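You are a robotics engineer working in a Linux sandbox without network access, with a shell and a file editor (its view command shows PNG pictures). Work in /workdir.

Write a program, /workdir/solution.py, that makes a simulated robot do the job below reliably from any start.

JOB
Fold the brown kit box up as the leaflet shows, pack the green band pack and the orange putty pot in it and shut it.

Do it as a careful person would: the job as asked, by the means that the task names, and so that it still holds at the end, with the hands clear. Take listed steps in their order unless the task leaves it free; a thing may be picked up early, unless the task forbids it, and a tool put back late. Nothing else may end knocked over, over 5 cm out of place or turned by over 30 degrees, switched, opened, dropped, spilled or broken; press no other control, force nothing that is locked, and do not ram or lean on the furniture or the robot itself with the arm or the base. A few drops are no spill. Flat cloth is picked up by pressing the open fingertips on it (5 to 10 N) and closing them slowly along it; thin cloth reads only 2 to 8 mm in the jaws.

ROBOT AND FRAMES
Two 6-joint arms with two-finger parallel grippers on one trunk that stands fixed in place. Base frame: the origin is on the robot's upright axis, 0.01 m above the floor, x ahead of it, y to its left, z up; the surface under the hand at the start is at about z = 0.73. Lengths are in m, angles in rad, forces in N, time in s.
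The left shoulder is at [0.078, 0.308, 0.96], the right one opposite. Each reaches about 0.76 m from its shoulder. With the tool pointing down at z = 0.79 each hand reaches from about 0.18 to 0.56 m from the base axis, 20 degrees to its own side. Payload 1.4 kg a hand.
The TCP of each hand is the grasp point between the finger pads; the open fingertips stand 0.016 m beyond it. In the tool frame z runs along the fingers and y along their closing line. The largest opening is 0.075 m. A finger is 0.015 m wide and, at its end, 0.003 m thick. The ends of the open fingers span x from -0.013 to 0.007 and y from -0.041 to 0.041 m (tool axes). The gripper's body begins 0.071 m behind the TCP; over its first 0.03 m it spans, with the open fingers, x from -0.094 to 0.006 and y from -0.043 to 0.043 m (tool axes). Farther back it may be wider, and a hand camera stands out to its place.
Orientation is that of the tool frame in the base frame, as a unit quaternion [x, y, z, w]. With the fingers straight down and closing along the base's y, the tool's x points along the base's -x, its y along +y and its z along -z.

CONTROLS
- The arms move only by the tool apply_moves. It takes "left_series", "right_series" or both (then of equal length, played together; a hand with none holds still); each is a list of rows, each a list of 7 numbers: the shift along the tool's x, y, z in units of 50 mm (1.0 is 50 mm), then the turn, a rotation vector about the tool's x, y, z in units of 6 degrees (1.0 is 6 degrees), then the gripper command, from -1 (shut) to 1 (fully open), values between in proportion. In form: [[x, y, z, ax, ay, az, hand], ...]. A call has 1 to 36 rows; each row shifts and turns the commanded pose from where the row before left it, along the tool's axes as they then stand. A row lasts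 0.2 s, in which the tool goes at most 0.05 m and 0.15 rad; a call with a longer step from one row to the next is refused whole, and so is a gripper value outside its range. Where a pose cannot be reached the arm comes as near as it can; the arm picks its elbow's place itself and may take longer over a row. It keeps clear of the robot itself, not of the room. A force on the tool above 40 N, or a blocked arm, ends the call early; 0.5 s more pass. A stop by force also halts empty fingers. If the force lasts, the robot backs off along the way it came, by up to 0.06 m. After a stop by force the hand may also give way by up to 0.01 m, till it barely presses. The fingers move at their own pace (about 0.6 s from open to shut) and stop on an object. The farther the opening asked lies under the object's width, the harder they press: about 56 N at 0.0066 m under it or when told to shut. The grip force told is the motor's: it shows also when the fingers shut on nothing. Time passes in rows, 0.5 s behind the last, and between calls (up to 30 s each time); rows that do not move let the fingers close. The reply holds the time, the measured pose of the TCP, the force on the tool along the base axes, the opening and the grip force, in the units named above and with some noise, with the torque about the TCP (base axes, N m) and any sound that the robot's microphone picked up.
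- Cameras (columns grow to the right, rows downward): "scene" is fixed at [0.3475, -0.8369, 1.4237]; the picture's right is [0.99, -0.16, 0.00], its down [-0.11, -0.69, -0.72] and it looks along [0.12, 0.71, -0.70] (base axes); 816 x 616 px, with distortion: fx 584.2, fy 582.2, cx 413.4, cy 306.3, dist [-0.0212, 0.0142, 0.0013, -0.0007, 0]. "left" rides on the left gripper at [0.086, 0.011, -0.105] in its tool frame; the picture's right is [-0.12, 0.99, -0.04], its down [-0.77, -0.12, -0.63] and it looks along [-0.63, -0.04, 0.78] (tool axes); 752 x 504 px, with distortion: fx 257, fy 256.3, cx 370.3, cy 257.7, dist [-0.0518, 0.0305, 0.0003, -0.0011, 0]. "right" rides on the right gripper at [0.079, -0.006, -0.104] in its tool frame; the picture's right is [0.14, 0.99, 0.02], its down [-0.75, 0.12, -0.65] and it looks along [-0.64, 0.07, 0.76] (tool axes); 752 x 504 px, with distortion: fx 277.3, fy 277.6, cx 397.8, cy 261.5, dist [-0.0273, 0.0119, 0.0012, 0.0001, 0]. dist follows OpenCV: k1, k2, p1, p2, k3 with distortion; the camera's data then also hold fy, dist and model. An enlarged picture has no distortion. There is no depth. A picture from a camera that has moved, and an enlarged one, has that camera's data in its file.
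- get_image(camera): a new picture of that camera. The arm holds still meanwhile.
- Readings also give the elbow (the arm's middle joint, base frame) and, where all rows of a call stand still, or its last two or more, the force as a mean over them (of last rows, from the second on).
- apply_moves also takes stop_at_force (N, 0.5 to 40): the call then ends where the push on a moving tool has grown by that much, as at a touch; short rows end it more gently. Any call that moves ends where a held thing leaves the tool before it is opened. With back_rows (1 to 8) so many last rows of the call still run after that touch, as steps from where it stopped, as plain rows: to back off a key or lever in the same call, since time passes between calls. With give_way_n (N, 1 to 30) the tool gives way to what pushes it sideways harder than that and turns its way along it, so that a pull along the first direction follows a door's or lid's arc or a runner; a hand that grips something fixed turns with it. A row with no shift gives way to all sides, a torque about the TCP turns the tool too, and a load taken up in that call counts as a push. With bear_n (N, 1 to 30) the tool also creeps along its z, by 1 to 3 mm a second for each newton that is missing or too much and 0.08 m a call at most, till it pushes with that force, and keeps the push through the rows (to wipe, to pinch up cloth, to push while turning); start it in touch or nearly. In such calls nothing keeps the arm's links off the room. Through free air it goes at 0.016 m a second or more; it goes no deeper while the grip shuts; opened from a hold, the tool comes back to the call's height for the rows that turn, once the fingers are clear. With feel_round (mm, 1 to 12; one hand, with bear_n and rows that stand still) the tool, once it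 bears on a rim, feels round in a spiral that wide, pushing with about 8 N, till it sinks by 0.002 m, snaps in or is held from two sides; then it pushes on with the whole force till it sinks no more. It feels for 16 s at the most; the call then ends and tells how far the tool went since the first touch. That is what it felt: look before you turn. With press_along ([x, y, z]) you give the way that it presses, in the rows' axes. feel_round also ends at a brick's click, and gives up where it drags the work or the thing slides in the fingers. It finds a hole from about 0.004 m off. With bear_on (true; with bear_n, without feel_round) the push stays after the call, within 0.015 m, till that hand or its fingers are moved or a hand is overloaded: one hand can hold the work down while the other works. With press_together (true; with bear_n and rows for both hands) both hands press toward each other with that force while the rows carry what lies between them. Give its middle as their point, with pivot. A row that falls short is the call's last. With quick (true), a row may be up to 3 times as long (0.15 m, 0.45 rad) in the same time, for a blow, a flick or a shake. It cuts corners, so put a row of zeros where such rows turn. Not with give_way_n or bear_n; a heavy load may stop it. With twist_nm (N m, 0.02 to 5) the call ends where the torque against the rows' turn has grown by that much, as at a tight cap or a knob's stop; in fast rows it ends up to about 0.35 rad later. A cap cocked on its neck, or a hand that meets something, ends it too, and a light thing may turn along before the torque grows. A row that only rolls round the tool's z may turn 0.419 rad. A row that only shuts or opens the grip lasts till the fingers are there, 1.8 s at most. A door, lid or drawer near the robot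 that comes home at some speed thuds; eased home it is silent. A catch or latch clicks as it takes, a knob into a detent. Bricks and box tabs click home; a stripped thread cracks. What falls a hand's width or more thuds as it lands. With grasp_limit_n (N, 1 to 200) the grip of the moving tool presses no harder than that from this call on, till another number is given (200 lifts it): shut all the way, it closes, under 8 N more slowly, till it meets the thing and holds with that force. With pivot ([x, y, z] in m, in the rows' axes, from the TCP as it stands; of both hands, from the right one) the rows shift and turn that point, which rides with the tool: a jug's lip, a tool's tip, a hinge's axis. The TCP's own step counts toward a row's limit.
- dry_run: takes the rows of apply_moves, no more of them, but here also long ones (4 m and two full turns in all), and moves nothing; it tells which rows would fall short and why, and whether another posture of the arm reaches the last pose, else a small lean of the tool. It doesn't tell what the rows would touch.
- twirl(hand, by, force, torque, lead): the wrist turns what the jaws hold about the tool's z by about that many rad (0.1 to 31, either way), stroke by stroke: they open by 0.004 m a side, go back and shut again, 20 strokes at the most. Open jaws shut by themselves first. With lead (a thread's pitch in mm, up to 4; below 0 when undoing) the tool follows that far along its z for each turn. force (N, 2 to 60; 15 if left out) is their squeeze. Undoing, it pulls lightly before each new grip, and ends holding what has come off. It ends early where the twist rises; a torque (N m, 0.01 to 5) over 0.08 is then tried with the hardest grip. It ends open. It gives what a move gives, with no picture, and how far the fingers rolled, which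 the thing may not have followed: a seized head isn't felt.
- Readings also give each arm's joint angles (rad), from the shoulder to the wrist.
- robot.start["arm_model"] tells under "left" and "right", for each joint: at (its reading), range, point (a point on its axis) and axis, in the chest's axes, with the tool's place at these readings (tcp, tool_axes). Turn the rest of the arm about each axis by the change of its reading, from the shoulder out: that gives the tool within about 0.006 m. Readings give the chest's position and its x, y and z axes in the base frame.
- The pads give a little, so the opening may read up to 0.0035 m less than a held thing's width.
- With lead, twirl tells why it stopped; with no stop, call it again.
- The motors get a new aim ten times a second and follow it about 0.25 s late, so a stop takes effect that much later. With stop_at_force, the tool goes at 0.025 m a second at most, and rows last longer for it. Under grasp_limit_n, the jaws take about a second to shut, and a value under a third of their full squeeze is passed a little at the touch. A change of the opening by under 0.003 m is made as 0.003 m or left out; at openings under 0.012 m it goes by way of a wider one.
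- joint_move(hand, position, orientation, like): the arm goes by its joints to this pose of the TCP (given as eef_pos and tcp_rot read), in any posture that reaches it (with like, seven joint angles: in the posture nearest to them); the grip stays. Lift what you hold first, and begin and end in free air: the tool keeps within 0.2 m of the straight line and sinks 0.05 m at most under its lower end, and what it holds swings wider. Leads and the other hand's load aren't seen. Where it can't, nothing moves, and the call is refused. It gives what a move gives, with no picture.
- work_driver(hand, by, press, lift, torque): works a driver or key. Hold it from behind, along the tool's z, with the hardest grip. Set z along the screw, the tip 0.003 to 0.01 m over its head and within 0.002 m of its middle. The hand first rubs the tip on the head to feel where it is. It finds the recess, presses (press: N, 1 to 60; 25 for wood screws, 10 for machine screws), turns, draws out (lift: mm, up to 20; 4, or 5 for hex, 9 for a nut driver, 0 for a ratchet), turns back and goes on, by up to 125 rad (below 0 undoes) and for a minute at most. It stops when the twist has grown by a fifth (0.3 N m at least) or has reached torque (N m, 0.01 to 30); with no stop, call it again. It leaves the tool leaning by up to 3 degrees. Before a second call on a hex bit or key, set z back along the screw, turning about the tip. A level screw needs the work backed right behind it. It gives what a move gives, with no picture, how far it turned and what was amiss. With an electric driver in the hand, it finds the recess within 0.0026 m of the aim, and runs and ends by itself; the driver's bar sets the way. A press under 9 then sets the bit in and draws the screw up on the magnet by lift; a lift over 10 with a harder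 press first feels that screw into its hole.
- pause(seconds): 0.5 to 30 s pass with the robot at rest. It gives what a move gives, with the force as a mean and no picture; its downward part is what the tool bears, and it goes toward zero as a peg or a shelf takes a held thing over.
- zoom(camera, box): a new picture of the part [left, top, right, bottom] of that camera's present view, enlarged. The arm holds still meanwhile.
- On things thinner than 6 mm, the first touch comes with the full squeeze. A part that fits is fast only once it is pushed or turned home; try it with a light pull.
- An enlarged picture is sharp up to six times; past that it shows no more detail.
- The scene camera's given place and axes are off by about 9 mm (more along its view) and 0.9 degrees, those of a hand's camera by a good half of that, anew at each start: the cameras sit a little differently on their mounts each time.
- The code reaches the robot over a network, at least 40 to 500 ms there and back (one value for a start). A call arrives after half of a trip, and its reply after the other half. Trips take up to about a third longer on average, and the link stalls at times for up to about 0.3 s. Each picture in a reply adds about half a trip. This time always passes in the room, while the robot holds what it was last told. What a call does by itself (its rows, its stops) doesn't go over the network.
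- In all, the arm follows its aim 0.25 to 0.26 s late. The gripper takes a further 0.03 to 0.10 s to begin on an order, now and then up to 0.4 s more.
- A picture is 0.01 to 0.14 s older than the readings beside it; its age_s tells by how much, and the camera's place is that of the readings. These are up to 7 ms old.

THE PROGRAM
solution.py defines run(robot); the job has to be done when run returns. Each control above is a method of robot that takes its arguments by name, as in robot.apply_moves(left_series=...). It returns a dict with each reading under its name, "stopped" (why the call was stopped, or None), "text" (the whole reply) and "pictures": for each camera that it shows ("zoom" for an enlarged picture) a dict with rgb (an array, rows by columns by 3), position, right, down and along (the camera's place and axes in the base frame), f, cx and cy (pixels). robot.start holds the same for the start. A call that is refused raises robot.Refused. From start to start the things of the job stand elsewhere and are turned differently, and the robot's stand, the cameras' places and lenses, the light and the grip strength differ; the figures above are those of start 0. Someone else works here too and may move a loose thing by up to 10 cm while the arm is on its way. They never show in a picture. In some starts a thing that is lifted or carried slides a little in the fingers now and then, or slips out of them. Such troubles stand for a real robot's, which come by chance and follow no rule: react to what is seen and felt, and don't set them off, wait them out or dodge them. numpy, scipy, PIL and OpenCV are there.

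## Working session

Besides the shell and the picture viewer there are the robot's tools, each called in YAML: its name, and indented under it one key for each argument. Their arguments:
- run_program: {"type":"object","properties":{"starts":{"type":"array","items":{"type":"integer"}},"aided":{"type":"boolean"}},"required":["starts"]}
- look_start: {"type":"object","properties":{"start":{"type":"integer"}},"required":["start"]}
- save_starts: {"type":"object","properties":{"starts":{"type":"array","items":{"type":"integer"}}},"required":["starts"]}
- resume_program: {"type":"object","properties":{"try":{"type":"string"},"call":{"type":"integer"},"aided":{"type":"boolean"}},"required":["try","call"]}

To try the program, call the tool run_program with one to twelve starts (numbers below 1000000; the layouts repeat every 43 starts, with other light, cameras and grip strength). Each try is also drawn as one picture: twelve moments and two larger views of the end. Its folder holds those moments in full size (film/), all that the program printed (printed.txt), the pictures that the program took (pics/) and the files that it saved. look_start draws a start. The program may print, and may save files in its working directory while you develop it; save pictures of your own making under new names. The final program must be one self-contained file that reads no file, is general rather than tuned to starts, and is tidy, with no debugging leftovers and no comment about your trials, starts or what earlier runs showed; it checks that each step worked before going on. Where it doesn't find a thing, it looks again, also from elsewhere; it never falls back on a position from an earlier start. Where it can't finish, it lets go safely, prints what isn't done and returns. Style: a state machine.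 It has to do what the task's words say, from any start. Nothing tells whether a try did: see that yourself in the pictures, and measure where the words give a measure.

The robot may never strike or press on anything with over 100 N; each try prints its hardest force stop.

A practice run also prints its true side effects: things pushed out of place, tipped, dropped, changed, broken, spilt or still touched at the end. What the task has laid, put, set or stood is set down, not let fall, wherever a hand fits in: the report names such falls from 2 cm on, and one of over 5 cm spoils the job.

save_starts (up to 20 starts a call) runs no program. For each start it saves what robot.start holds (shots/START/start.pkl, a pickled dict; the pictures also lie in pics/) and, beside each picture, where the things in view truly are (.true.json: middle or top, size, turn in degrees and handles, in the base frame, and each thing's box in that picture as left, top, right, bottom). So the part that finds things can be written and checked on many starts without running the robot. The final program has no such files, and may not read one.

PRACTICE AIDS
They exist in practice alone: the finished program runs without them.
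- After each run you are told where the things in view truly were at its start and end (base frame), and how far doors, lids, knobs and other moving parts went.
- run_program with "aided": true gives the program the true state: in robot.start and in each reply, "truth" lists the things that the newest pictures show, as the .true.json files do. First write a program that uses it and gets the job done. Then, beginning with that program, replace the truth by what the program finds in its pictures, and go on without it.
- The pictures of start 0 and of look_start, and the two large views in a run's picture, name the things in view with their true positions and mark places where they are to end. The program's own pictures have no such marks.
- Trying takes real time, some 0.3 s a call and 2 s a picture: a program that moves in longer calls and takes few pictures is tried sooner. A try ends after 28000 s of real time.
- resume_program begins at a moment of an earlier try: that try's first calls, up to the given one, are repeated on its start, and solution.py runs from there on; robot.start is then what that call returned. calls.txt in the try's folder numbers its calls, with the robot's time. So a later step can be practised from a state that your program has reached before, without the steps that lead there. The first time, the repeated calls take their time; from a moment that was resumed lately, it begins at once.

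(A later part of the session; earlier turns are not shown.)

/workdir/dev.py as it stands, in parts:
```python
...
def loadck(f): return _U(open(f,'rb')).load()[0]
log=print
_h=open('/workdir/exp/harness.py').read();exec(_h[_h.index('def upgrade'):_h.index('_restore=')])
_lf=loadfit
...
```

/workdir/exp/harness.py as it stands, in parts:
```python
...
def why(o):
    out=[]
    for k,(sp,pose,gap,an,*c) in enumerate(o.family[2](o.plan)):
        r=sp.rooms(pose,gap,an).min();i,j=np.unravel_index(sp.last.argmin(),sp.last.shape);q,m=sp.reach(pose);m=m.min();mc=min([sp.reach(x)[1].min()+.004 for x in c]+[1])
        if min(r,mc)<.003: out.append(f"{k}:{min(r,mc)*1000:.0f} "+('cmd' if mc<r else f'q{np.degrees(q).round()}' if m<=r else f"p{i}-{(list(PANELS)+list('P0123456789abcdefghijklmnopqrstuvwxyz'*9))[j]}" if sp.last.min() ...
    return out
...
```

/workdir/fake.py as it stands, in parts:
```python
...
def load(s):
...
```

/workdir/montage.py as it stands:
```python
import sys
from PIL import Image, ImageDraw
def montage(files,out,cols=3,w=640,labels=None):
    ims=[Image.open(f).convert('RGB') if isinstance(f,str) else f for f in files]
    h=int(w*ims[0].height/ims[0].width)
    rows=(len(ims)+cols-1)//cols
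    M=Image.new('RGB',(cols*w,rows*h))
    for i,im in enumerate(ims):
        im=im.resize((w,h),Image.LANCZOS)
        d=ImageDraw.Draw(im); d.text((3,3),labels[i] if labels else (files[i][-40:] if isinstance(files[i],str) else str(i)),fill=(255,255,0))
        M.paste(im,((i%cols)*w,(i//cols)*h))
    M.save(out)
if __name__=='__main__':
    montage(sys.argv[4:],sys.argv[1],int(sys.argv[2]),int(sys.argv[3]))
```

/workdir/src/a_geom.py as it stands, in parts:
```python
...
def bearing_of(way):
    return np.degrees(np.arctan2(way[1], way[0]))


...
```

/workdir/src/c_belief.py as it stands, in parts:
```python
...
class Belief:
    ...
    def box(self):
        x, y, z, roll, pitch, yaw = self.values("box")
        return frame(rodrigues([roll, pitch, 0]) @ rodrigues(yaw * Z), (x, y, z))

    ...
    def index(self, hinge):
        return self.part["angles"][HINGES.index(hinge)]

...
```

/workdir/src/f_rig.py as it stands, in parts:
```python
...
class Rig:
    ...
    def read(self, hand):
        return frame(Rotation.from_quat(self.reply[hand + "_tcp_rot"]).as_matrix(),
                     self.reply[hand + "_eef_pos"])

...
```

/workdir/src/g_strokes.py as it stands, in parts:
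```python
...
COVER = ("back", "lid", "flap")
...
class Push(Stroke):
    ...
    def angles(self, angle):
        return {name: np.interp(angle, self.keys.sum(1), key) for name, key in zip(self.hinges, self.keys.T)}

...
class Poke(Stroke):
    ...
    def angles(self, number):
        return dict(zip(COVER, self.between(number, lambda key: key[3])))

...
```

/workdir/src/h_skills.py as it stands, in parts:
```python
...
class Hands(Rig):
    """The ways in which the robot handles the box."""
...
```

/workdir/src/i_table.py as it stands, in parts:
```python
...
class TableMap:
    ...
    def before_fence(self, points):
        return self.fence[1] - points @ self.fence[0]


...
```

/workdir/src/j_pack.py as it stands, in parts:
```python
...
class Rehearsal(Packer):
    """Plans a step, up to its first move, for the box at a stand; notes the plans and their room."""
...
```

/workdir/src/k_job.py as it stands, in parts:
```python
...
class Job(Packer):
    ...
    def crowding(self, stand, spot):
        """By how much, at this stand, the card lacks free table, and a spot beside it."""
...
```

```bash
cd /workdir && W=200 ./B 087:3 677 760; W=200 ./B 087:11 683 760;  W=200 ./B 087:16 1035 1110; W=200 ./B 087:9 859 920
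```

```text
#677 item green 0.86 [348 3 749] 83 [355 11 757] -96.0 0 CK
#677 roomiest 17.4 1 Grip right near at0 f1 p-1 g0
#681 fit r 0.70 -8 -1 2 0 rim=81/85 inner=98/94
#686 fit rs 0.80 -8 -1 2 1 rim=81/85 inner=98/94
#686 Poke right lid at14 f-1 p9 s0.6 g75
#686 Poke left lid at30 f-1 p-12 s0.5 g0
#690 fit l 0.73 -8 -1 2 1 rim=81/85 inner=98/94
#696 fit r 0.90 -8 -0 3 1 rim=81/85 inner=98/94
#700 fit l 0.80 -8 -1 2 1 rim=81/85 inner=98/94 flap=71/67
#702 A back=90 lid=72 flap=93
#704 A back=91 lid=86 flap=38 CK707
#716 fit slr 0.87 -6 -3 2 0 rim=81/85 inner=98/94 back=49/51 lid=48/47 CK
#716 roomiest 12.6 5 Grip left far at-36 f1 p-15 g0
#720 fit l 0.72 -7 -2 2 0 rim=81/85 inner=98/94
#725 fit ls 0.76 -7 -3 2 0 rim=81/85 inner=98/94
#725 Poke right lid at-0 f-1 p-0 s0.1 g75
#725 Poke left lid at30 f-1 p-12 s0.4 g0
#727 fit l 0.72 -7 -3 3 0 rim=81/85 inner=98/94
#733 fit r 0.81 -7 -1 3 0 rim=81/85 inner=98/94
#737 fit l 0.78 -7 -1 3 0 rim=81/85 inner=98/94 flap=66/62
#739 A back=88 lid=76 flap=95
#741 A back=88 lid=95 flap=85 CK744
#752 fit slr 0.83 -6 -0 3 0 rim=81/85 inner=98/94 back=89/88 lid=90/95 flap=75/85 nbe=94/90 CK

#683 item green 1.0 [355 -32 745] 75 [356 -35 754] 74.0 0 CK
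#683 roomiest 16.7 1 Grip right near at1 f1 p0 g0
#688 fit r 0.66 -2 2 1 0 rim=81/89 inner=99/90
#693 fit rs 0.76 -3 4 1 0 rim=81/89 inner=99/90
#693 Poke right lid at-0 f-1 p13 s-0.0 g75
#693 Poke left lid at-4 f1 p17 s-0.6 g0
#698 fit l 0.74 -3 3 0 0 rim=81/89 inner=99/90
#702 TROUBLE the right hand's way is barred
#711 fit slr 0.79 -1 5 0 0 rim=81/89 inner=98/90 back=39/40 lid=19/18
#711 roomiest 19.1 1 Grip right near at-0 f1 p0 g0
#713 fit r 0.67 -2 4 0 0 rim=81/89 inner=98/90
#718 fit rs 0.75 -3 4 0 1 rim=81/89 inner=98/90
#718 Poke right lid at0 f-1 p6 s-0.3 g75
#718 Poke left lid at-3 f1 p17 s-0.6 g0
#723 fit l 0.76 -3 4 0 1 rim=81/89 inner=98/90
#729 fit r 0.79 -2 4 0 1 rim=81/89 inner=98/90
#733 fit l 0.74 -2 4 1 1 rim=81/89 inner=98/90
#735 fit l 0.75 -1 5 1 1 rim=81/89 inner=98/90
#738 fit l 0.74 -1 5 1 0 rim=81/89 inner=98/90
#740 fit l 0.75 -1 5 1 0 rim=81/89 inner=98/90
#743 fit l 0.75 1 5 1 0 rim=81/89 inner=98/90
#745 A back=90 lid=81 flap=96
#747 A back=88 lid=94 flap=86 CK750
#758 fit slr 0.85 -3 5 1 0 rim=81/89 inner=98/90 back=90/88 lid=90/94 flap=102/85 nbe=95/90 CK

#1035 item green 0.92 [401 -17 749] 123 [402 -18 754] 122.0 0 CK
#1035 roomiest 14.8 1 Grip right near at0 f1 p1 g0
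#1037 fit r 0.71 -2 3 4 1 rim=81/88 inner=99/91
#1042 fit rs 0.77 -2 0 3 1 rim=81/88 inner=98/91
#1042 Poke right lid at-0 f-1 p5 s0.1 g75
#1042 Poke left lid at-6 f-1 p-11 s-0.2 g0
#1046 fit l 0.69 -2 2 3 1 rim=81/88 inner=98/91
#1052 fit r 0.76 -2 2 3 1 rim=81/88 inner=98/91
#1056 fit l 0.84 -1 2 3 1 rim=81/88 inner=99/91
#1058 A back=89 lid=74 flap=71
#1060 A back=90 lid=86 flap=39 CK1063
#1071 fit slr 0.79 1 4 3 1 rim=81/88 inner=99/91 back=48/50 lid=49/46 fbe=94/89 CK
#1071 roomiest 12.1 4 Grip left far at-39 f1 p-13 g0
#1074 fit l 0.73 0 5 3 1 rim=81/88 inner=99/91 fbe=94/89
#1079 fit ls 0.83 2 4 4 1 rim=81/88 inner=99/91 fbe=94/89
#1079 Poke right lid at-0 f-1 p4 s0.1 g75
#1079 Poke left lid at-7 f-1 p9 s0.1 g0
#1081 fit l 0.69 2 5 4 1 rim=81/88 inner=99/91 fbe=94/89
#1087 fit r 0.78 0 5 4 1 rim=81/88 inner=99/91 fbe=94/89
#1091 fit l 0.86 -1 5 4 1 rim=81/88 inner=99/91 flap=70/64
#1093 A back=90 lid=75 flap=97
#1095 A back=88 lid=95 flap=85 CK1098
#1106 fit slr 0.88 1 4 4 1 rim=81/88 inner=98/91 back=89/88 lid=94/95 flap=72/85 CK

#859 item green 1.0 [357 -51 750] 124 [360 -45 757] 124.0 0 CK
#859 roomiest 17.6 1 Grip right near at0 f1 p-1 g0
#861 fit r 0.77 -5 -6 3 0 rim=81/87 inner=98/92
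#866 fit rs 0.80 -3 -7 3 0 rim=81/87 inner=98/92
#866 Poke right lid at0 f-1 p15 s-0.2 g75
#866 Poke left lid at-4 f1 p17 s-0.5 g0
#871 fit l 0.72 -3 -6 3 0 rim=81/87 inner=98/92
#875 TROUBLE the right hand's way is barred
#884 fit slr 0.81 -2 -7 3 0 rim=81/87 inner=98/92 back=36 lid=16/15
#884 roomiest 19.1 1 Grip right near at0 f1 p0 g0
#886 fit r 0.73 -3 -6 3 0 rim=81/87 inner=98/92
#891 fit rs 0.82 -3 -7 3 -1 rim=81/87 inner=98/92
#891 Poke right lid at-1 f-1 p10 s-0.3 g75
#891 Poke left lid at-3 f1 p17 s-0.5 g0
#896 fit l 0.73 -3 -7 3 -1 rim=81/87 inner=98/92
#900 TROUBLE the right hand's way is barred
#909 fit slr 0.79 -4 -5 3 -1 rim=81/87 inner=98/92 back=37/36 lid=14/15
#909 TROUBLE the hands have no room for the next step
#916 fit slr 0.81 -4 -5 3 -1 rim=81/87 inner=98/92 back=36/36 lid=15/15
```

```bash
cd /workdir && grep -E '^#(859|86[0-9]|87[0-9]|884|909) ' runs/087_start9/log.txt | cut -c1-200; cat src/a_geom.py | sed -n 95,218p
```

```text
#859 item green 1.0 [357. -51. 750.] 124 [360. -45. 757.] 124.0 0
#859 CK shut t1781
#859 stand [386. -48.   4.] -60.0 0
#859 stand [385. -52.   3.] -60.0 0
#859 stand [385. -52.  -7.] -18.6 0
#859 stand [385. -52.  13.] -8.3 0
#859 stand [410. -53.   3.] -60.0 0
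#859 stand [360. -51.   3.] -60.0 0
#859 stand [385. -87.   3.] -10.8 0
#859 stand [385. -17.   3.] -60.0 0
#859 stand [360. -51. -15.] -18.6 0
#859 stand [410. -53.  21.] -3.4 0
#859 roomiest 17.6 1 Grip right near at0 f1 p-1 g0
#861 fit r 0.77 [386. -49.] 4 d [-5. -6.  3.] 0  rim=81/87 inner=98/92
#862 t1819.6 right tip [-91.1  -1.   26.3] lag [ 0.4 -1.2  0.2] F [1.4 0.3 2.2] gap 2.3 32.5 tilt [-0.4 -0.4]
#863 t1821.6 left tip [-84.2 529.4 235.8] lag [-0.6  0.1 -2.6] F [3.5 2.5 2. ] gap 74.8 0.1 tilt [-9.7 -6.9]
#863 t1821.6 right tip [-67.6 -35.1  26.7] lag [-3.9 -2.1 -1.4] F [ 1.6  2.  -2.5] gap 2.3 33.0 tilt [ 0.1 -0. ]
#866 fit rs 0.80 [408. -55.] 21 d [-3. -7.  3.] 0  rim=81/87 inner=98/92
#866 planned Poke right lid at0 f-1 p15 s-0.2 g75
#866 planned Poke left lid at-4 f1 p17 s-0.5 g0
#871 fit l 0.72 [408. -54.] 21 d [-3. -6.  3.] 0  rim=81/87 inner=98/92
#874 lowered -1
#875 TROUBLE the right hand's way is barred
#879 roomiest 11.2 10 Peer
#884 fit slr 0.81 [411. -58.] 21 d [-2. -7.  3.] 0  rim=81/87 inner=98/92 back=36 lid=16/15
#884 stand [385. -52.   3.] -60.0 0
#884 stand [385. -52.  -7.] -18.6 0
#884 stand [385. -52.  13.] -8.0 0
#884 stand [410. -53.   3.] -60.0 0
#884 stand [360. -51.   3.] -60.0 0
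#884 stand [385. -87.   3.] -13.7 0
#884 stand [385. -17.   3.] -60.0 0
#884 stand [360. -51. -15.] -18.7 0
#884 stand [410. -53.  21.] -4.2 0
#884 roomiest 19.1 1 Grip right near at0 f1 p0 g0
#909 fit slr 0.79 [411. -59.] 21 d [-4. -5.  3.] -1  rim=81/87 inner=98/92 back=37/36 lid=14/15
#909 stand [385. -52.   3.] -60.0 0
#909 stand [385. -52.  -7.] -18.1 0
#909 stand [385. -52.  13.] -7.7 0
#909 stand [410. -53.   3.] -60.0 0
#909 stand [360. -51.   3.] -60.0 0
#909 stand [385. -87.   3.] -11.6 0
#909 stand [385. -17.   3.] -60.0 0
#909 stand [360. -51. -15.] -17.6 0
#909 stand [410. -53.  21.] -6.9 0
#909 TROUBLE the hands have no room for the next step
                         [0.339, 0, 0.324], [0.339, 0, 0.324]])
JOINT_AXES = np.array([Z, Y, Y, Y, Z, X])
JOINT_PIVOTS = [pivot(*joint) for joint in zip(JOINT_POINTS, JOINT_AXES)]
JOINT_LOW = np.array([-2.58, -1.536, -1.0, -1.536, -1.536, -2.059])
JOINT_HIGH = np.array([2.58, 2.059, 1.483, 1.536, 1.536, 2.059])
JOINT_USUAL = np.array([0, 0.5, 0.2, 0.7, 0, 0])
TOOL_AT_ZERO = frame(np.array([-Z, Y, X]).T, (0.5053, 0, 0.28))
WRIST = np.array([-0.044, 0, -0.1663])


def attitude(yaw, lean_to=0.0, lean=0.0):
    """Fingers down and turned by yaw, then the hand leant towards the heading lean_to."""
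    return spin(heading(lean_to + 90), lean) @ spin(Z, yaw) @ DOWN


def tip_pose(point, rot, tip=TIP):
    return frame(rot, np.asarray(point, float) - rot @ tip)


def lowest_tip(rot, y=0.0):
    """The point across a fingertip's flat end that meets the table first."""
    return np.array([0.0015 - 0.0055 * np.clip(rot[2, 0] * 20, -1, 1), y, TIP[2]])


def link_frames(hand, joints):
    out, pose = [], frame(None, SHOULDER[hand])
    for terms, angle in zip(JOINT_PIVOTS, joints):
        pose = pose @ turned(terms, angle)
        out.append(pose)
    return np.array(out)


def joint_lines(links):
    """A point on each joint's axis, and its direction."""
    points, axes = (np.einsum("nij,nj->ni", links[:, :3, :3], v) for v in (JOINT_POINTS, JOINT_AXES))
    return points + links[:, :3, 3], axes


def forward(hand, joints):
    return link_frames(hand, joints)[-1] @ TOOL_AT_ZERO


def solve_joints(hand, pose):
    """The joint angles for a tool pose, and by how much the arm could stretch further."""
    wrist = apply(pose, WRIST) - SHOULDER[hand]
    yaw = np.arctan2(wrist[1], wrist[0])
    rot = rodrigues(-yaw * Z) @ pose[:3, :3] @ TOOL_AT_ZERO[:3, :3].T
    pitch = np.arctan2(-rot[2, 0], rot[0, 0])
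    swing = np.arcsin(np.clip(rot[1, 0], -1, 1))
    roll = np.arctan2(-rot[1, 2], rot[1, 1])
    out = np.hypot(*wrist[:2]) - 0.02 - 0.074 * np.cos(pitch)
    up = wrist[2] + 0.074 * np.sin(pitch)
    upper, fore, span = 0.264, np.hypot(0.245, 0.06), np.hypot(out, up)
    cosine = (span ** 2 - upper ** 2 - fore ** 2) / (2 * upper * fore)
    bend = np.arccos(np.clip(cosine, -1, 1))
    shoulder = np.arctan2(out, up) - np.arctan2(fore * np.sin(bend), upper + fore * np.cos(bend))
    elbow = bend - np.arctan2(0.245, 0.06)
    joints = np.array([yaw, shoulder, elbow, pitch - shoulder - elbow, swing, roll])
    return joints, upper + fore - 0.004 - span


def within_reach(hand, pose):
    joints, stretch = solve_joints(hand, pose)
    allowed = np.clip(joints, JOINT_LOW + 0.02, JOINT_HIGH - 0.02)
    return pose if stretch > 0 and (allowed == joints).all() else forward(hand, allowed)


def block(xs, ys, zs):
    return np.array([(x, y, z) for x in xs for y in ys for z in zs], float)


@functools.lru_cache(200)
def hand_parts(gap):
    """Convex pieces of a hand in its tool frame: the fingers from their tips, body and camera."""
    levels = [(16, -4, 3), (-9, -27, 7.5), (-33, -50, 17), (-54, -92, 22), (-63, -92, 22)]
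    parts = [np.vstack([block((back, 7), (0, sign * thick), (z,)) * MM + sign * gap / 2 * Y
                        for z, back, thick in pair])
             for pair in zip(levels, levels[1:]) for sign in (-1, 1)]
    parts.append(block((-94, 7), (-45, 45), (-63, -88)) * MM)
    for first in (0, 45):
        parts.append(np.array([heading(a) * 30 + (-44, 0, z)
                               for a in range(first, 360, 90) for z in (-88, -195)]) * MM)
    parts.append(block((-20, 80), (-12, 12), (-112, -126)) * MM)
    parts.append(np.array([(x, y, z) for y in (-22, 22) for x, z in
                           ((70, -116), (91, -95), (112, -116), (91, -137))]) * MM)
    return np.array(parts)


LINK_PARTS = [(1, block((-15, 55), (-35, 35), (20, 300)) * MM),
              (2, block((-15, 90), (-45, 45), (230, 355)) * MM),
              (2, block((60, 295), (-30, 30), (295, 353)) * MM),
              (3, block((237, 345), (-35, 35), (296, 375)) * MM),
              (3, block((309, 369), (-30, 30), (355, 415)) * MM)]
LINK_MASSES = [(1, 1.5, (0.02, 0, 0.13)), (2, 1.0, (0.14, 0, 0.32)), (3, 0.47, (0.32, 0, 0.38)),
               (4, 0.4, (0.34, 0, 0.33)), (5, 0.6, (0.42, 0, 0.32))]


def arm_parts(hand, pose, gap, joints=None):
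    links = link_frames(hand, solve_joints(hand, pose)[0] if joints is None else joints)
    return np.concatenate([apply(pose, hand_parts(gap)), [apply(links[i], p) for i, p in LINK_PARTS]])


def weight_torques(hand, joints):
    links = link_frames(hand, joints)
    points, axes = joint_lines(links)
    torques = np.zeros(6)
    for index, mass, centre in LINK_MASSES:
        lever = apply(links[index], centre) - points
        moment = 9.8 * mass * (lever[:, 0] * axes[:, 1] - lever[:, 1] * axes[:, 0])
        torques[:index + 1] += moment[:index + 1]
    return torques


PLATFORM = ((-0.1, 0.185), (-0.46, 0.46), (0.845, 0.895))
JOINT_STIFFNESS = np.array([290.0, 290, 270, 9.2, 9.2, 9.2])


def pressing(hand, pose, force, point=TIP):
    """The command under which the soft arm, held at this pose, pushes with this force."""
    joints = solve_joints(hand, pose)[0]
    links = link_frames(hand, joints)
    points, axes = joint_lines(links)
    torques = cross(axes, apply(pose, point) - points) @ force
    return forward(hand, joints + torques / JOINT_STIFFNESS) @ inverse(links[-1] @ TOOL_AT_ZERO) @ pose
```

```bash
cd /workdir && rm -f tmp/m.png; ls runs/087_start9/pics | tail -22 | tr '\n' ' '; ls runs/087_start3/pics | tail -30 | tr '\n' ' '; sed -n 1,110p src/i_table.py
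```

```text
946_right.json 946_right.png 948_right.json 948_right.png 953_right.json 953_right.png 954_zoom.json 954_zoom.png 959_left.json 959_left.png 967_zoom.json 967_zoom.png 969_left.json 969_left.png 972_right.json 972_right.png 974_zoom.json 974_zoom.png 977_left.json 977_left.png 980_right.json 980_right.png 763_left.json 763_left.png 770_zoom.json 770_zoom.png 772_left.json 772_left.png 776_right.json 776_right.png 781_left.json 781_left.png 785_left.json 785_left.png 786_zoom.json 786_zoom.png 788_left.json 788_left.png 794_right.json 794_right.png 798_left.json 798_left.png 800_left.json 800_left.png 802_left.json 802_left.png 808_zoom.json 808_zoom.png 810_left.json 810_left.png 814_right.json 814_right.png 

# ----------------------------------------------------------------------------
# The table from above
# ----------------------------------------------------------------------------

CELL = 4 * MM
SHADOW = PLATFORM[0][1] + 0.025
CORNER = np.array([-0.1, -0.8, 0])
GRID = CORNER + np.stack(np.mgrid[:260, :350, :1], -1)[:, :, 0] * CELL


def painted(shapes, size=GRID.shape[:2], corner=CORNER):
    """A map with the convex hulls of these sets of points filled in."""
    out = np.zeros(size, np.float32)
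    for points in shapes:
        cells = np.round((points - corner)[:, 1::-1] / CELL * 16).astype(np.int32)
        cv2.fillConvexPoly(out, cv2.convexHull(cells), 1, shift=4)
    return out


def grown(area, distance):
    return cv2.distanceTransform((area == 0).astype(np.uint8), cv2.DIST_L2, 5) * CELL <= distance


def outlines(angles):
    return [apply(pose, PANELS[name].outline) for name, pose in panel_frames(angles).items()]


class Overhead:
    """A view laid onto a level plane, with its colours as logarithms relative to the table's."""

    def __init__(self, belief, view, height=0.0):
        camera = belief.camera(view)[0]
        self.eye, self.level = camera[:3, 3], belief.box[2, 3] + height
        points = apply(inverse(camera), GRID + self.level * Z)
        pixels = view.pixels(points)
        self.seen = view.inside(pixels) & (sample(view.hidden, pixels) == 0)
        self.seen &= np.abs(points[..., :2]).max(-1) < 1.6 * points[..., 2]
        self.seen &= np.linalg.norm(points, axis=-1) < 3 * (self.eye[2] - self.level)
        colour = np.log(sample(view.smooth, pixels))
        self.colour = colour - self.table_colour(colour)
        self.warmth = self.colour[..., 0] - self.colour[..., 2]

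    def table_colour(self, colour):
        """The usual colour of the brighter parts before the robot."""
        middle = colour[self.seen & (np.linalg.norm(GRID - (0.5, -0.25, 0), axis=-1) < 0.3)]
        if not len(middle):
            return np.zeros(3)
        return np.median(middle[middle[:, 2] > np.percentile(middle[:, 2], 92) - 0.25], 0)

    def card(self):
        """From 1 where it shows card to -1 where it shows something else."""
        return (np.clip(np.minimum(self.warmth - 0.2, 0.8 - self.warmth) / 0.07, -1, 1) * self.seen).astype(np.float32)

    def cast(self, points):
        """Where points appear on the plane."""
        rays = points - self.eye
        return self.eye + rays * ((self.level - self.eye[2]) / np.minimum(rays[:, 2:], -0.03))


def locate_box(belief, views, turns, folds):
    """Searches the table for the box, folded in one of the expected ways; gives how well it matches, up to 1."""
    overheads = [Overhead(belief, view) for view in views]
    half, centre = 100, belief.box[:3, 3]
    cards = [np.pad(overhead.card(), half) for overhead in overheads]
    best = -np.inf,
    for yaw, (angles, _) in itertools.product(belief.yaw + turns, guesses(belief.angles, folds)):
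        shapes = [apply(frame(spin(Z, yaw), centre), outline) for outline in outlines({**belief.angles, **angles})]
        masks = [painted(map(overhead.cast, shapes), (2 * half + 1,) * 2, centre - half * CELL) for overhead in overheads]
        scores = sum(cv2.matchTemplate(card, mask, cv2.TM_CCORR) for card, mask in zip(cards, masks))
        if scores.max() > best[0]:
            best = scores.max(), yaw, np.unravel_index(scores.argmax(), scores.shape), masks
    score, yaw, (row, column), masks = best
    seen = sum((np.abs(card[row:row + 2 * half + 1, column:column + 2 * half + 1]) * mask).sum()
               for card, mask in zip(cards, masks))
    belief.expect_box(*GRID[row, column, :2], (yaw + 180) % 360 - 180, 12 * MM, 3)
    return score / (seen + 300)


def table_colours(belief, views):
    """The colours that the views show on the table, masked where they do not see it."""
    overheads = [Overhead(belief, view) for view in views]
    return np.ma.array([o.colour for o in overheads], mask=[np.dstack([~o.seen] * 3) for o in overheads])


def cloth_on_flap(belief, views):
    """The points of the flat flap on which something of a cold colour lies."""
    warmth = np.ma.median(table_colours(belief, views), 0).filled(0) @ (1, 0, -1)
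    cold = cv2.morphologyEx((warmth < -0.3).astype(np.uint8), cv2.MORPH_OPEN, np.ones((3, 3))) > 0
    return GRID[cold & grown(painted([apply(belief.box, PANELS["flap"].outline)]), CELL)]


def prism(points, low, high):
    return np.vstack([np.asarray(points) * [1, 1, 0] + level * Z for level in (low, high)])


class TableMap:
    """What surrounds the flat blank: the table's near edge, the instruments on its left, and loose things."""

    def __init__(self, belief, views):
        colours = table_colours(belief, views)
        colour = np.ma.median(colours, 0).data
        warmth = colour[..., 0] - colour[..., 2]
        self.centre = belief.box[:3, 3]
        blank = painted(apply(belief.box, outline) for outline in outlines({}))
        seen = ~colours.mask.all((0, 3))
        self.known = seen & ~grown(blank, 6 * MM)
        self.dark = (colour.mean(2) < -0.4) & (warmth > -0.4) & (GRID[..., 0] > SHADOW)
        self.fence = self.border(90, 14)
```

```bash
cd /workdir && sed -n 110,160p src/i_table.py; python3 montage.py tmp/m.png 3 560 runs/087_start9/pics/959_left.png runs/087_start9/pics/967_zoom.png runs/087_start9/film/$(ls runs/087_start9/film | tail -3 | head -1) runs/087_start3/pics/7{59,61,63}_left.png; ls runs/087_start9/film
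```

```text
        self.fence = self.border(90, 14)
        self.brink = self.border(bearing_of(self.fence[0]) + 90, 4)
        within = (self.support(GRID) > 0.02) & (self.before_fence(GRID) > 8 * MM) & (GRID[..., 0] > SHADOW)
        things = (np.abs(warmth - 0.07) > 0.14) | (colours.mean(3).max(0).filled(0) < -0.5)
        things = (np.where(self.known, things, warmth < -0.2) & seen & within).astype(np.uint8)
        things = cv2.morphologyEx(things, cv2.MORPH_OPEN, np.ones((3, 3)))
        table = self.centre[2]
        self.pieces = {}
        for number, contour in enumerate(cv2.findContours(things, cv2.RETR_EXTERNAL, cv2.CHAIN_APPROX_NONE)[0]):
            columns, rows = cv2.convexHull(contour)[:, 0].T
            hull = GRID[rows, columns]
            if 100 < cv2.contourArea(contour) and np.linalg.norm(hull - (0.42, -0.2, 0), axis=1).min() < 0.42:
                area = (painted([hull]) > 0) & (things > 0)
                heap = np.median(colour[area]) < -0.55 and np.median(warmth[area]) < -0.3
                self.pieces["cloth" if heap else "flat", number] = prism(hull, 0, table + (0.07 if heap else 0.01))
        taken = painted(self.pieces.values()) + (self.before_fence(GRID) < 0) > 0
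        outside, inside = (cv2.distanceTransform(area.astype(np.uint8), cv2.DIST_L2, 5) for area in (~taken, taken))
        self.spare = (outside - inside) * CELL
        for (way, distance), start, height in ((self.fence, 10 * MM, 0.125), (self.brink, 0, 0)):
            corners = [way * (distance + depth) + np.cross(way, Z) * along for depth in (start, 1) for along in (-1, 1)]
            self.pieces["border", height] = prism(corners, 0, table + height)

    def border(self, bearing, play):
        """The straight line, roughly across this bearing, at which the bright table ends: its normal and distance."""
        best = 0.2, 0.3 + self.centre @ heading(bearing), tuple(heading(bearing))
        near = self.known & (np.abs((GRID - self.centre) @ heading(bearing + 90)) < 0.33)
        for way in map(heading, bearing + np.arange(-play, play + 0.1, 0.5)):
            bins = np.clip(((GRID - self.centre)[near] @ way / CELL).astype(int), 0, 120)
            share = np.bincount(bins, self.dark[near], 121) / (np.bincount(bins, minlength=121) + 4)
            rise = np.correlate(share, [-0.1] * 6 + [-0.2] * 2 + [0.5] * 2) - 0.002 * np.arange(112)
            step = rise[15:].argmax() + 15
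            best = max(best, (rise[step], (step + 8) * CELL + self.centre @ way, tuple(way)))
        return np.array(best[2]), best[1]

    def clearance(self, points):
        return sample(self.spare, (points - CORNER)[..., 1::-1] / CELL)

    def support(self, points):
        """How far points are within the table's near edge."""
        return self.brink[1] - points @ self.brink[0]

    def before_fence(self, points):
        return self.fence[1] - points @ self.fence[0]


# ----------------------------------------------------------------------------
# The things to be packed
# ----------------------------------------------------------------------------

ROUND = np.array([heading(angle) for angle in range(5, 360, 10)])
MAT = 10 * MM
00_0s.png
01_44s.png
02_101s.png
03_194s.png
04_310s.png
05_483s.png
06_759s.png
07_947s.png
08_1168s.png
09_1437s.png
10_1737s.png
11_2078s.png
```

View /workdir/tmp/m.png

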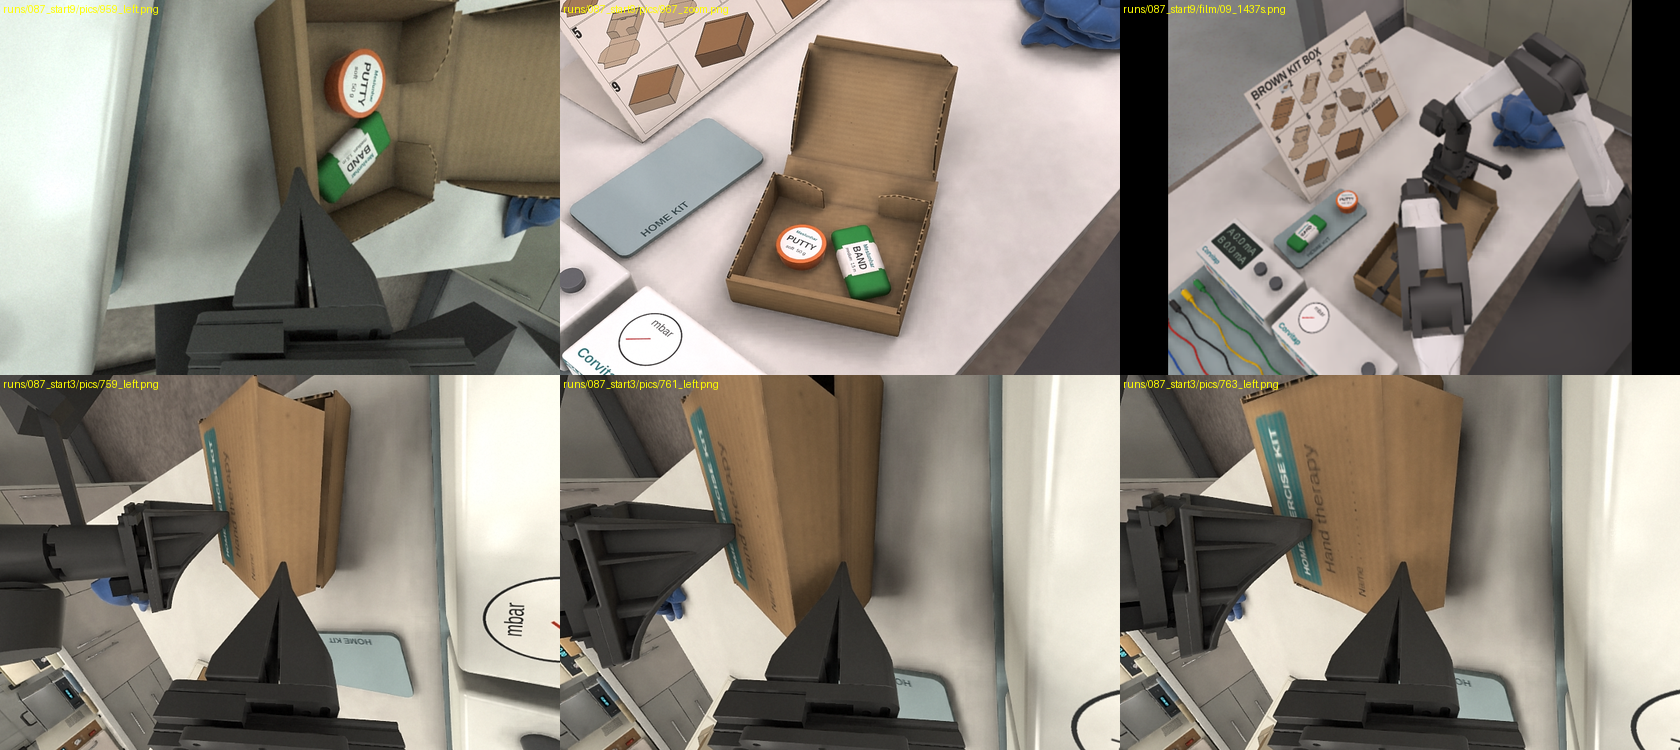

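```bash
cd /workdir && cat > tmp/s1.py <<'E'
exec(open('dev.py').read())
_h=open('exp/harness.py').read();exec(_h[_h.index('def why'):_h.index('def upgrade')])
def log_team(teams):
    print('  ',*(teams and (round(teams[0].room * 1000, 1), round(teams[0].cost * 1000), *teams[0].plans, *[why(o) for o in teams[0].options if teams[0].room < 0.003])),end='')
for f in sys.argv[1:]:
    g=loadck('runs/'+f);b=g.belief
    print(f,b.stand,[round(b.angles[n]) for n in COVER],round(bearing_of(g.map.fence[0])))
    for d in (.21,.23):
        st=b.stand+(0,g.map.before_fence(b.box[:3,3])-d,0)
        Rehearsal(g,st,Hands.shut_lid);print(' crowd',g.crowding(st,(0,0)).max().round(3))
E
python3 tmp/s1.py 087_start2/ck646.pkl 087_start5/ck845.pkl 087_start13/ck718.pkl 087_start14/ck777.pkl 087_start9/ck859.pkl 087_start3/ck677.pkl 087_start11/ck683.pkl 087_start16/ck1035.pkl; python3 - <<'E'
import json,glob
for s in (0,3,9,13):
    for f in glob.glob(f'shots/{s}/pics/*scene.true.json'):
        for t in json.load(open(f)) if isinstance(json.load(open(f)),list) else json.load(open(f)).get('things',[]):
            if 'kit box' not in t['name']: print(s,t['name'],t.get('centre'),t.get('size'))
E
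```

```text
087_start2/ck646.pkl [ 0.38 -0.07  3.37] [42, 17, 68] 94
   6.7 3 Poke right lid at-0 f-1 p3 s0.0 g75   -1.5 21 Poke left lid at-0 f-1 p-1 s-0.0 g0 ['0:-2 p9-4', '8:-2 p9-4'] crowd 0.0
   4.0 6 Poke right lid at-0 f-1 p11 s-0.2 g75   13.3 1 Poke left lid at-0 f-1 p2 s-0.0 g0 crowd 0.0
087_start5/ck845.pkl [0.38 0.08 2.2 ] [41, 19, 69] 94
   7.6 2 Poke right lid at-0 f-1 p4 s-0.0 g75   -1.5 29 Poke left lid at-0 f-1 p13 s0.0 g0 ['0:-2 p9-3', '1:1 p9-3', '2:3 p8-3', '8:-2 p9-3'] crowd 0.0
   7.8 3 Poke right lid at-0 f-1 p2 s-0.0 g75   10.0 2 Poke left lid at-0 f-1 p-3 s0.0 g0 crowd 0.0
087_start13/ck718.pkl [ 0.39 -0.02  2.79] [39, 18, 71] 92
   7.3 4 Poke right lid at0 f-1 p3 s0.1 g75   -7.8 79 Poke left lid at7 f-1 p-20 s0.5 g0 ['0:-4 p9-4', '1:-1 p6-flap', '2:-8 p9-4', '8:-4 p9-4'] crowd 0.0
   3.6 6 Poke right lid at-1 f-1 p11 s-0.2 g75   4.3 10 Poke left lid at-1 f-1 p-8 s0.1 g0 crowd 0.0
087_start14/ck777.pkl [ 0.38 -0.1   3.19] [37, 15, 65] 88
   -2.2 28 Poke right lid at4 f-1 p7 s-0.2 g75 ['0:-2 table', '8:-2 table']   -2.4 27 Poke left lid at-4 f-1 p-5 s-0.0 g0 ['0:-2 p9-4', '8:-2 p9-4'] crowd 0.0
   -2.6 54 Poke right lid at22 f-1 p9 s-0.2 g75 ['0:-3 table', '5:2 p0-far back ear', '6:3 p0-far back ear', '8:-3 table', '9:2 q[-33.  62. -17.  82.  61. -47.]']   13.3 1 Poke left lid at-0 f-1 p2 s-0.1 g0 crowd 0.0
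087_start9/ck859.pkl [ 0.39 -0.05  3.98] [35, 18, 71] 87
   -1.3 21 Poke right lid at-0 f-1 p6 s-0.0 g75 ['0:-1 table', '8:-1 table']   -6.8 49 Poke left lid at-1 f-1 p38 s-0.2 g0 ['0:1 p10-5', '2:-7 p8-5', '8:1 p10-5'] crowd 0.0
   -1.5 40 Poke right lid at18 f-1 p7 s-0.1 g75 ['0:-2 table', '1:3 p7-lid', '8:-2 table']   8.3 8 Poke left lid at0 f-1 p25 s-0.1 g0 crowd 0.0
087_start3/ck677.pkl [ 0.38 -0.    3.88] [41, 16, 66] 94
   4.5 4 Poke right lid at0 f-1 p7 s-0.1 g75   -5.8 43 Poke left lid at2 f-1 p-1 s-0.1 g0 ['0:-6 p9-4', '1:1 p9-4', '8:-6 p9-4'] crowd 0.0
   3.9 5 Poke right lid at-0 f-1 p7 s-0.2 g75   9.4 2 Poke left lid at-0 f-1 p2 s-0.0 g0 crowd 0.0
087_start11/ck683.pkl [ 0.39 -0.03  3.01] [41, 18, 67] 84
   6.9 3 Poke right lid at0 f-1 p4 s-0.1 g75   1.0 14 Poke left lid at-7 f-1 p-1 s-0.1 g0 ['2:1 p8-5'] crowd 0.0
   7.1 3 Poke right lid at-0 f-1 p4 s0.0 g75   13.4 1 Poke left lid at0 f-1 p3 s-0.1 g0 crowd 0.0
087_start16/ck1035.pkl [ 0.37 -0.02  4.23] [45, 16, 71] 85
   5.9 3 Poke right lid at0 f-1 p5 s0.1 g75   3.9 6 Poke left lid at-1 f-1 p-9 s0.0 g0 crowd 0.0
   5.9 3 Poke right lid at0 f-1 p2 s-0.1 g75   13.1 1 Poke left lid at0 f-1 p2 s-0.1 g0 crowd 0.0
0 green band pack [0.556, 0.026, 0.749] [0.1, 0.046, 0.018]
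0 orange putty pot [0.591, -0.101, 0.752] [0.056, 0.056, 0.024]
0 blue lead [0.452, 0.393, 0.743] None
0 red lead [0.452, 0.361, 0.743] None
0 black lead [0.453, 0.33, 0.743] None
0 blue plug [0.223, 0.39, 0.747] [0.014, 0.014, 0.048]
0 red plug [0.224, 0.359, 0.747] [0.014, 0.014, 0.048]
0 yellow lead [0.453, 0.299, 0.743] None
3 green band pack [0.636, 0.085, 0.764] [0.1, 0.046, 0.018]
3 orange putty pot [0.671, -0.005, 0.767] [0.056, 0.056, 0.024]
3 suction unit [0.417, 0.237, 0.803] [0.24, 0.11, 0.097]
3 green plug [0.315, 0.321, 0.762] [0.014, 0.014, 0.048]
9 green band pack [0.657, 0.011, 0.764] [0.1, 0.046, 0.018]
9 orange putty pot [0.635, -0.112, 0.767] [0.056, 0.056, 0.024]
9 blue plug [0.31, 0.4, 0.762] [0.014, 0.014, 0.048]
9 red plug [0.308, 0.369, 0.762] [0.014, 0.014, 0.048]
9 black plug [0.307, 0.338, 0.762] [0.014, 0.014, 0.048]
9 yellow plug [0.305, 0.307, 0.762] [0.014, 0.014, 0.048]
9 green plug [0.303, 0.276, 0.762] [0.014, 0.014, 0.048]
13 green band pack [0.637, 0.04, 0.758] [0.1, 0.046, 0.018]
13 orange putty pot [0.635, -0.067, 0.761] [0.056, 0.056, 0.024]
13 blue plug [0.256, 0.432, 0.756] [0.014, 0.014, 0.048]
13 red plug [0.256, 0.401, 0.756] [0.014, 0.014, 0.048]
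13 black plug [0.257, 0.37, 0.756] [0.014, 0.014, 0.048]
13 yellow plug [0.257, 0.339, 0.756] [0.014, 0.014, 0.048]
13 green plug [0.258, 0.308, 0.756] [0.014, 0.014, 0.048]
```

```bash
cd /workdir && W=200 ./A 087:2 493 519; grep -h 'Poke' runs/087_start*/log.txt | grep -o 'Poke [a-z]* lid at[-0-9]* f[-0-9]*' | awk '{print $2,$5}' | sort | uniq -c
```

```text
/workdir/runs/087_start2
#493 fit r 0.75 d [1 -5 2] -1 rim=81/87 inner=99/92 flap=15/16 CK
#497 fit l 0.76 d [-1 -6 2] -1 rim=81/87 inner=99/92
#503 left tip [4.8 -157.8 1] lag [-1.7 0.8 5.2] F [1.8 -0.8 7.2] gap 0.0 37.1 tilt [-9.5 15.6]
#504 left tip [1.2 -150.5 -6.7] lag [16.9 -59.5 30.7] F [-0.2 0.7 23.2] gap 0.0 37.1 tilt [-9.3 14]
#506 fit r 0.81 d [-0 -5 2] 0 rim=81/87 inner=99/92
#509 lowered 2
#510 right tip [-0.6 -284.4 31.6] lag [2.2 -14.5 -3.3] F [4.5 -4.1 -1.4] gap 45.6 1.6 tilt [0.1 -7.5]
#516 right tip [0.2 -247.7 32.4] lag [-0.8 -12.6 -0] F [-0.2 -2.9 1.3] gap 45.6 1.2 tilt [0.3 -7.3]
#519 fit r 0.71 d [-0 -6 2] -1 rim=81/87 inner=99/92 flap=69/68 CK CK
#519 roomiest 17.1 1 Grip right near at-0 f1 p0 g0
      4 left f-1
      4 left f1
     16 right f-1
```

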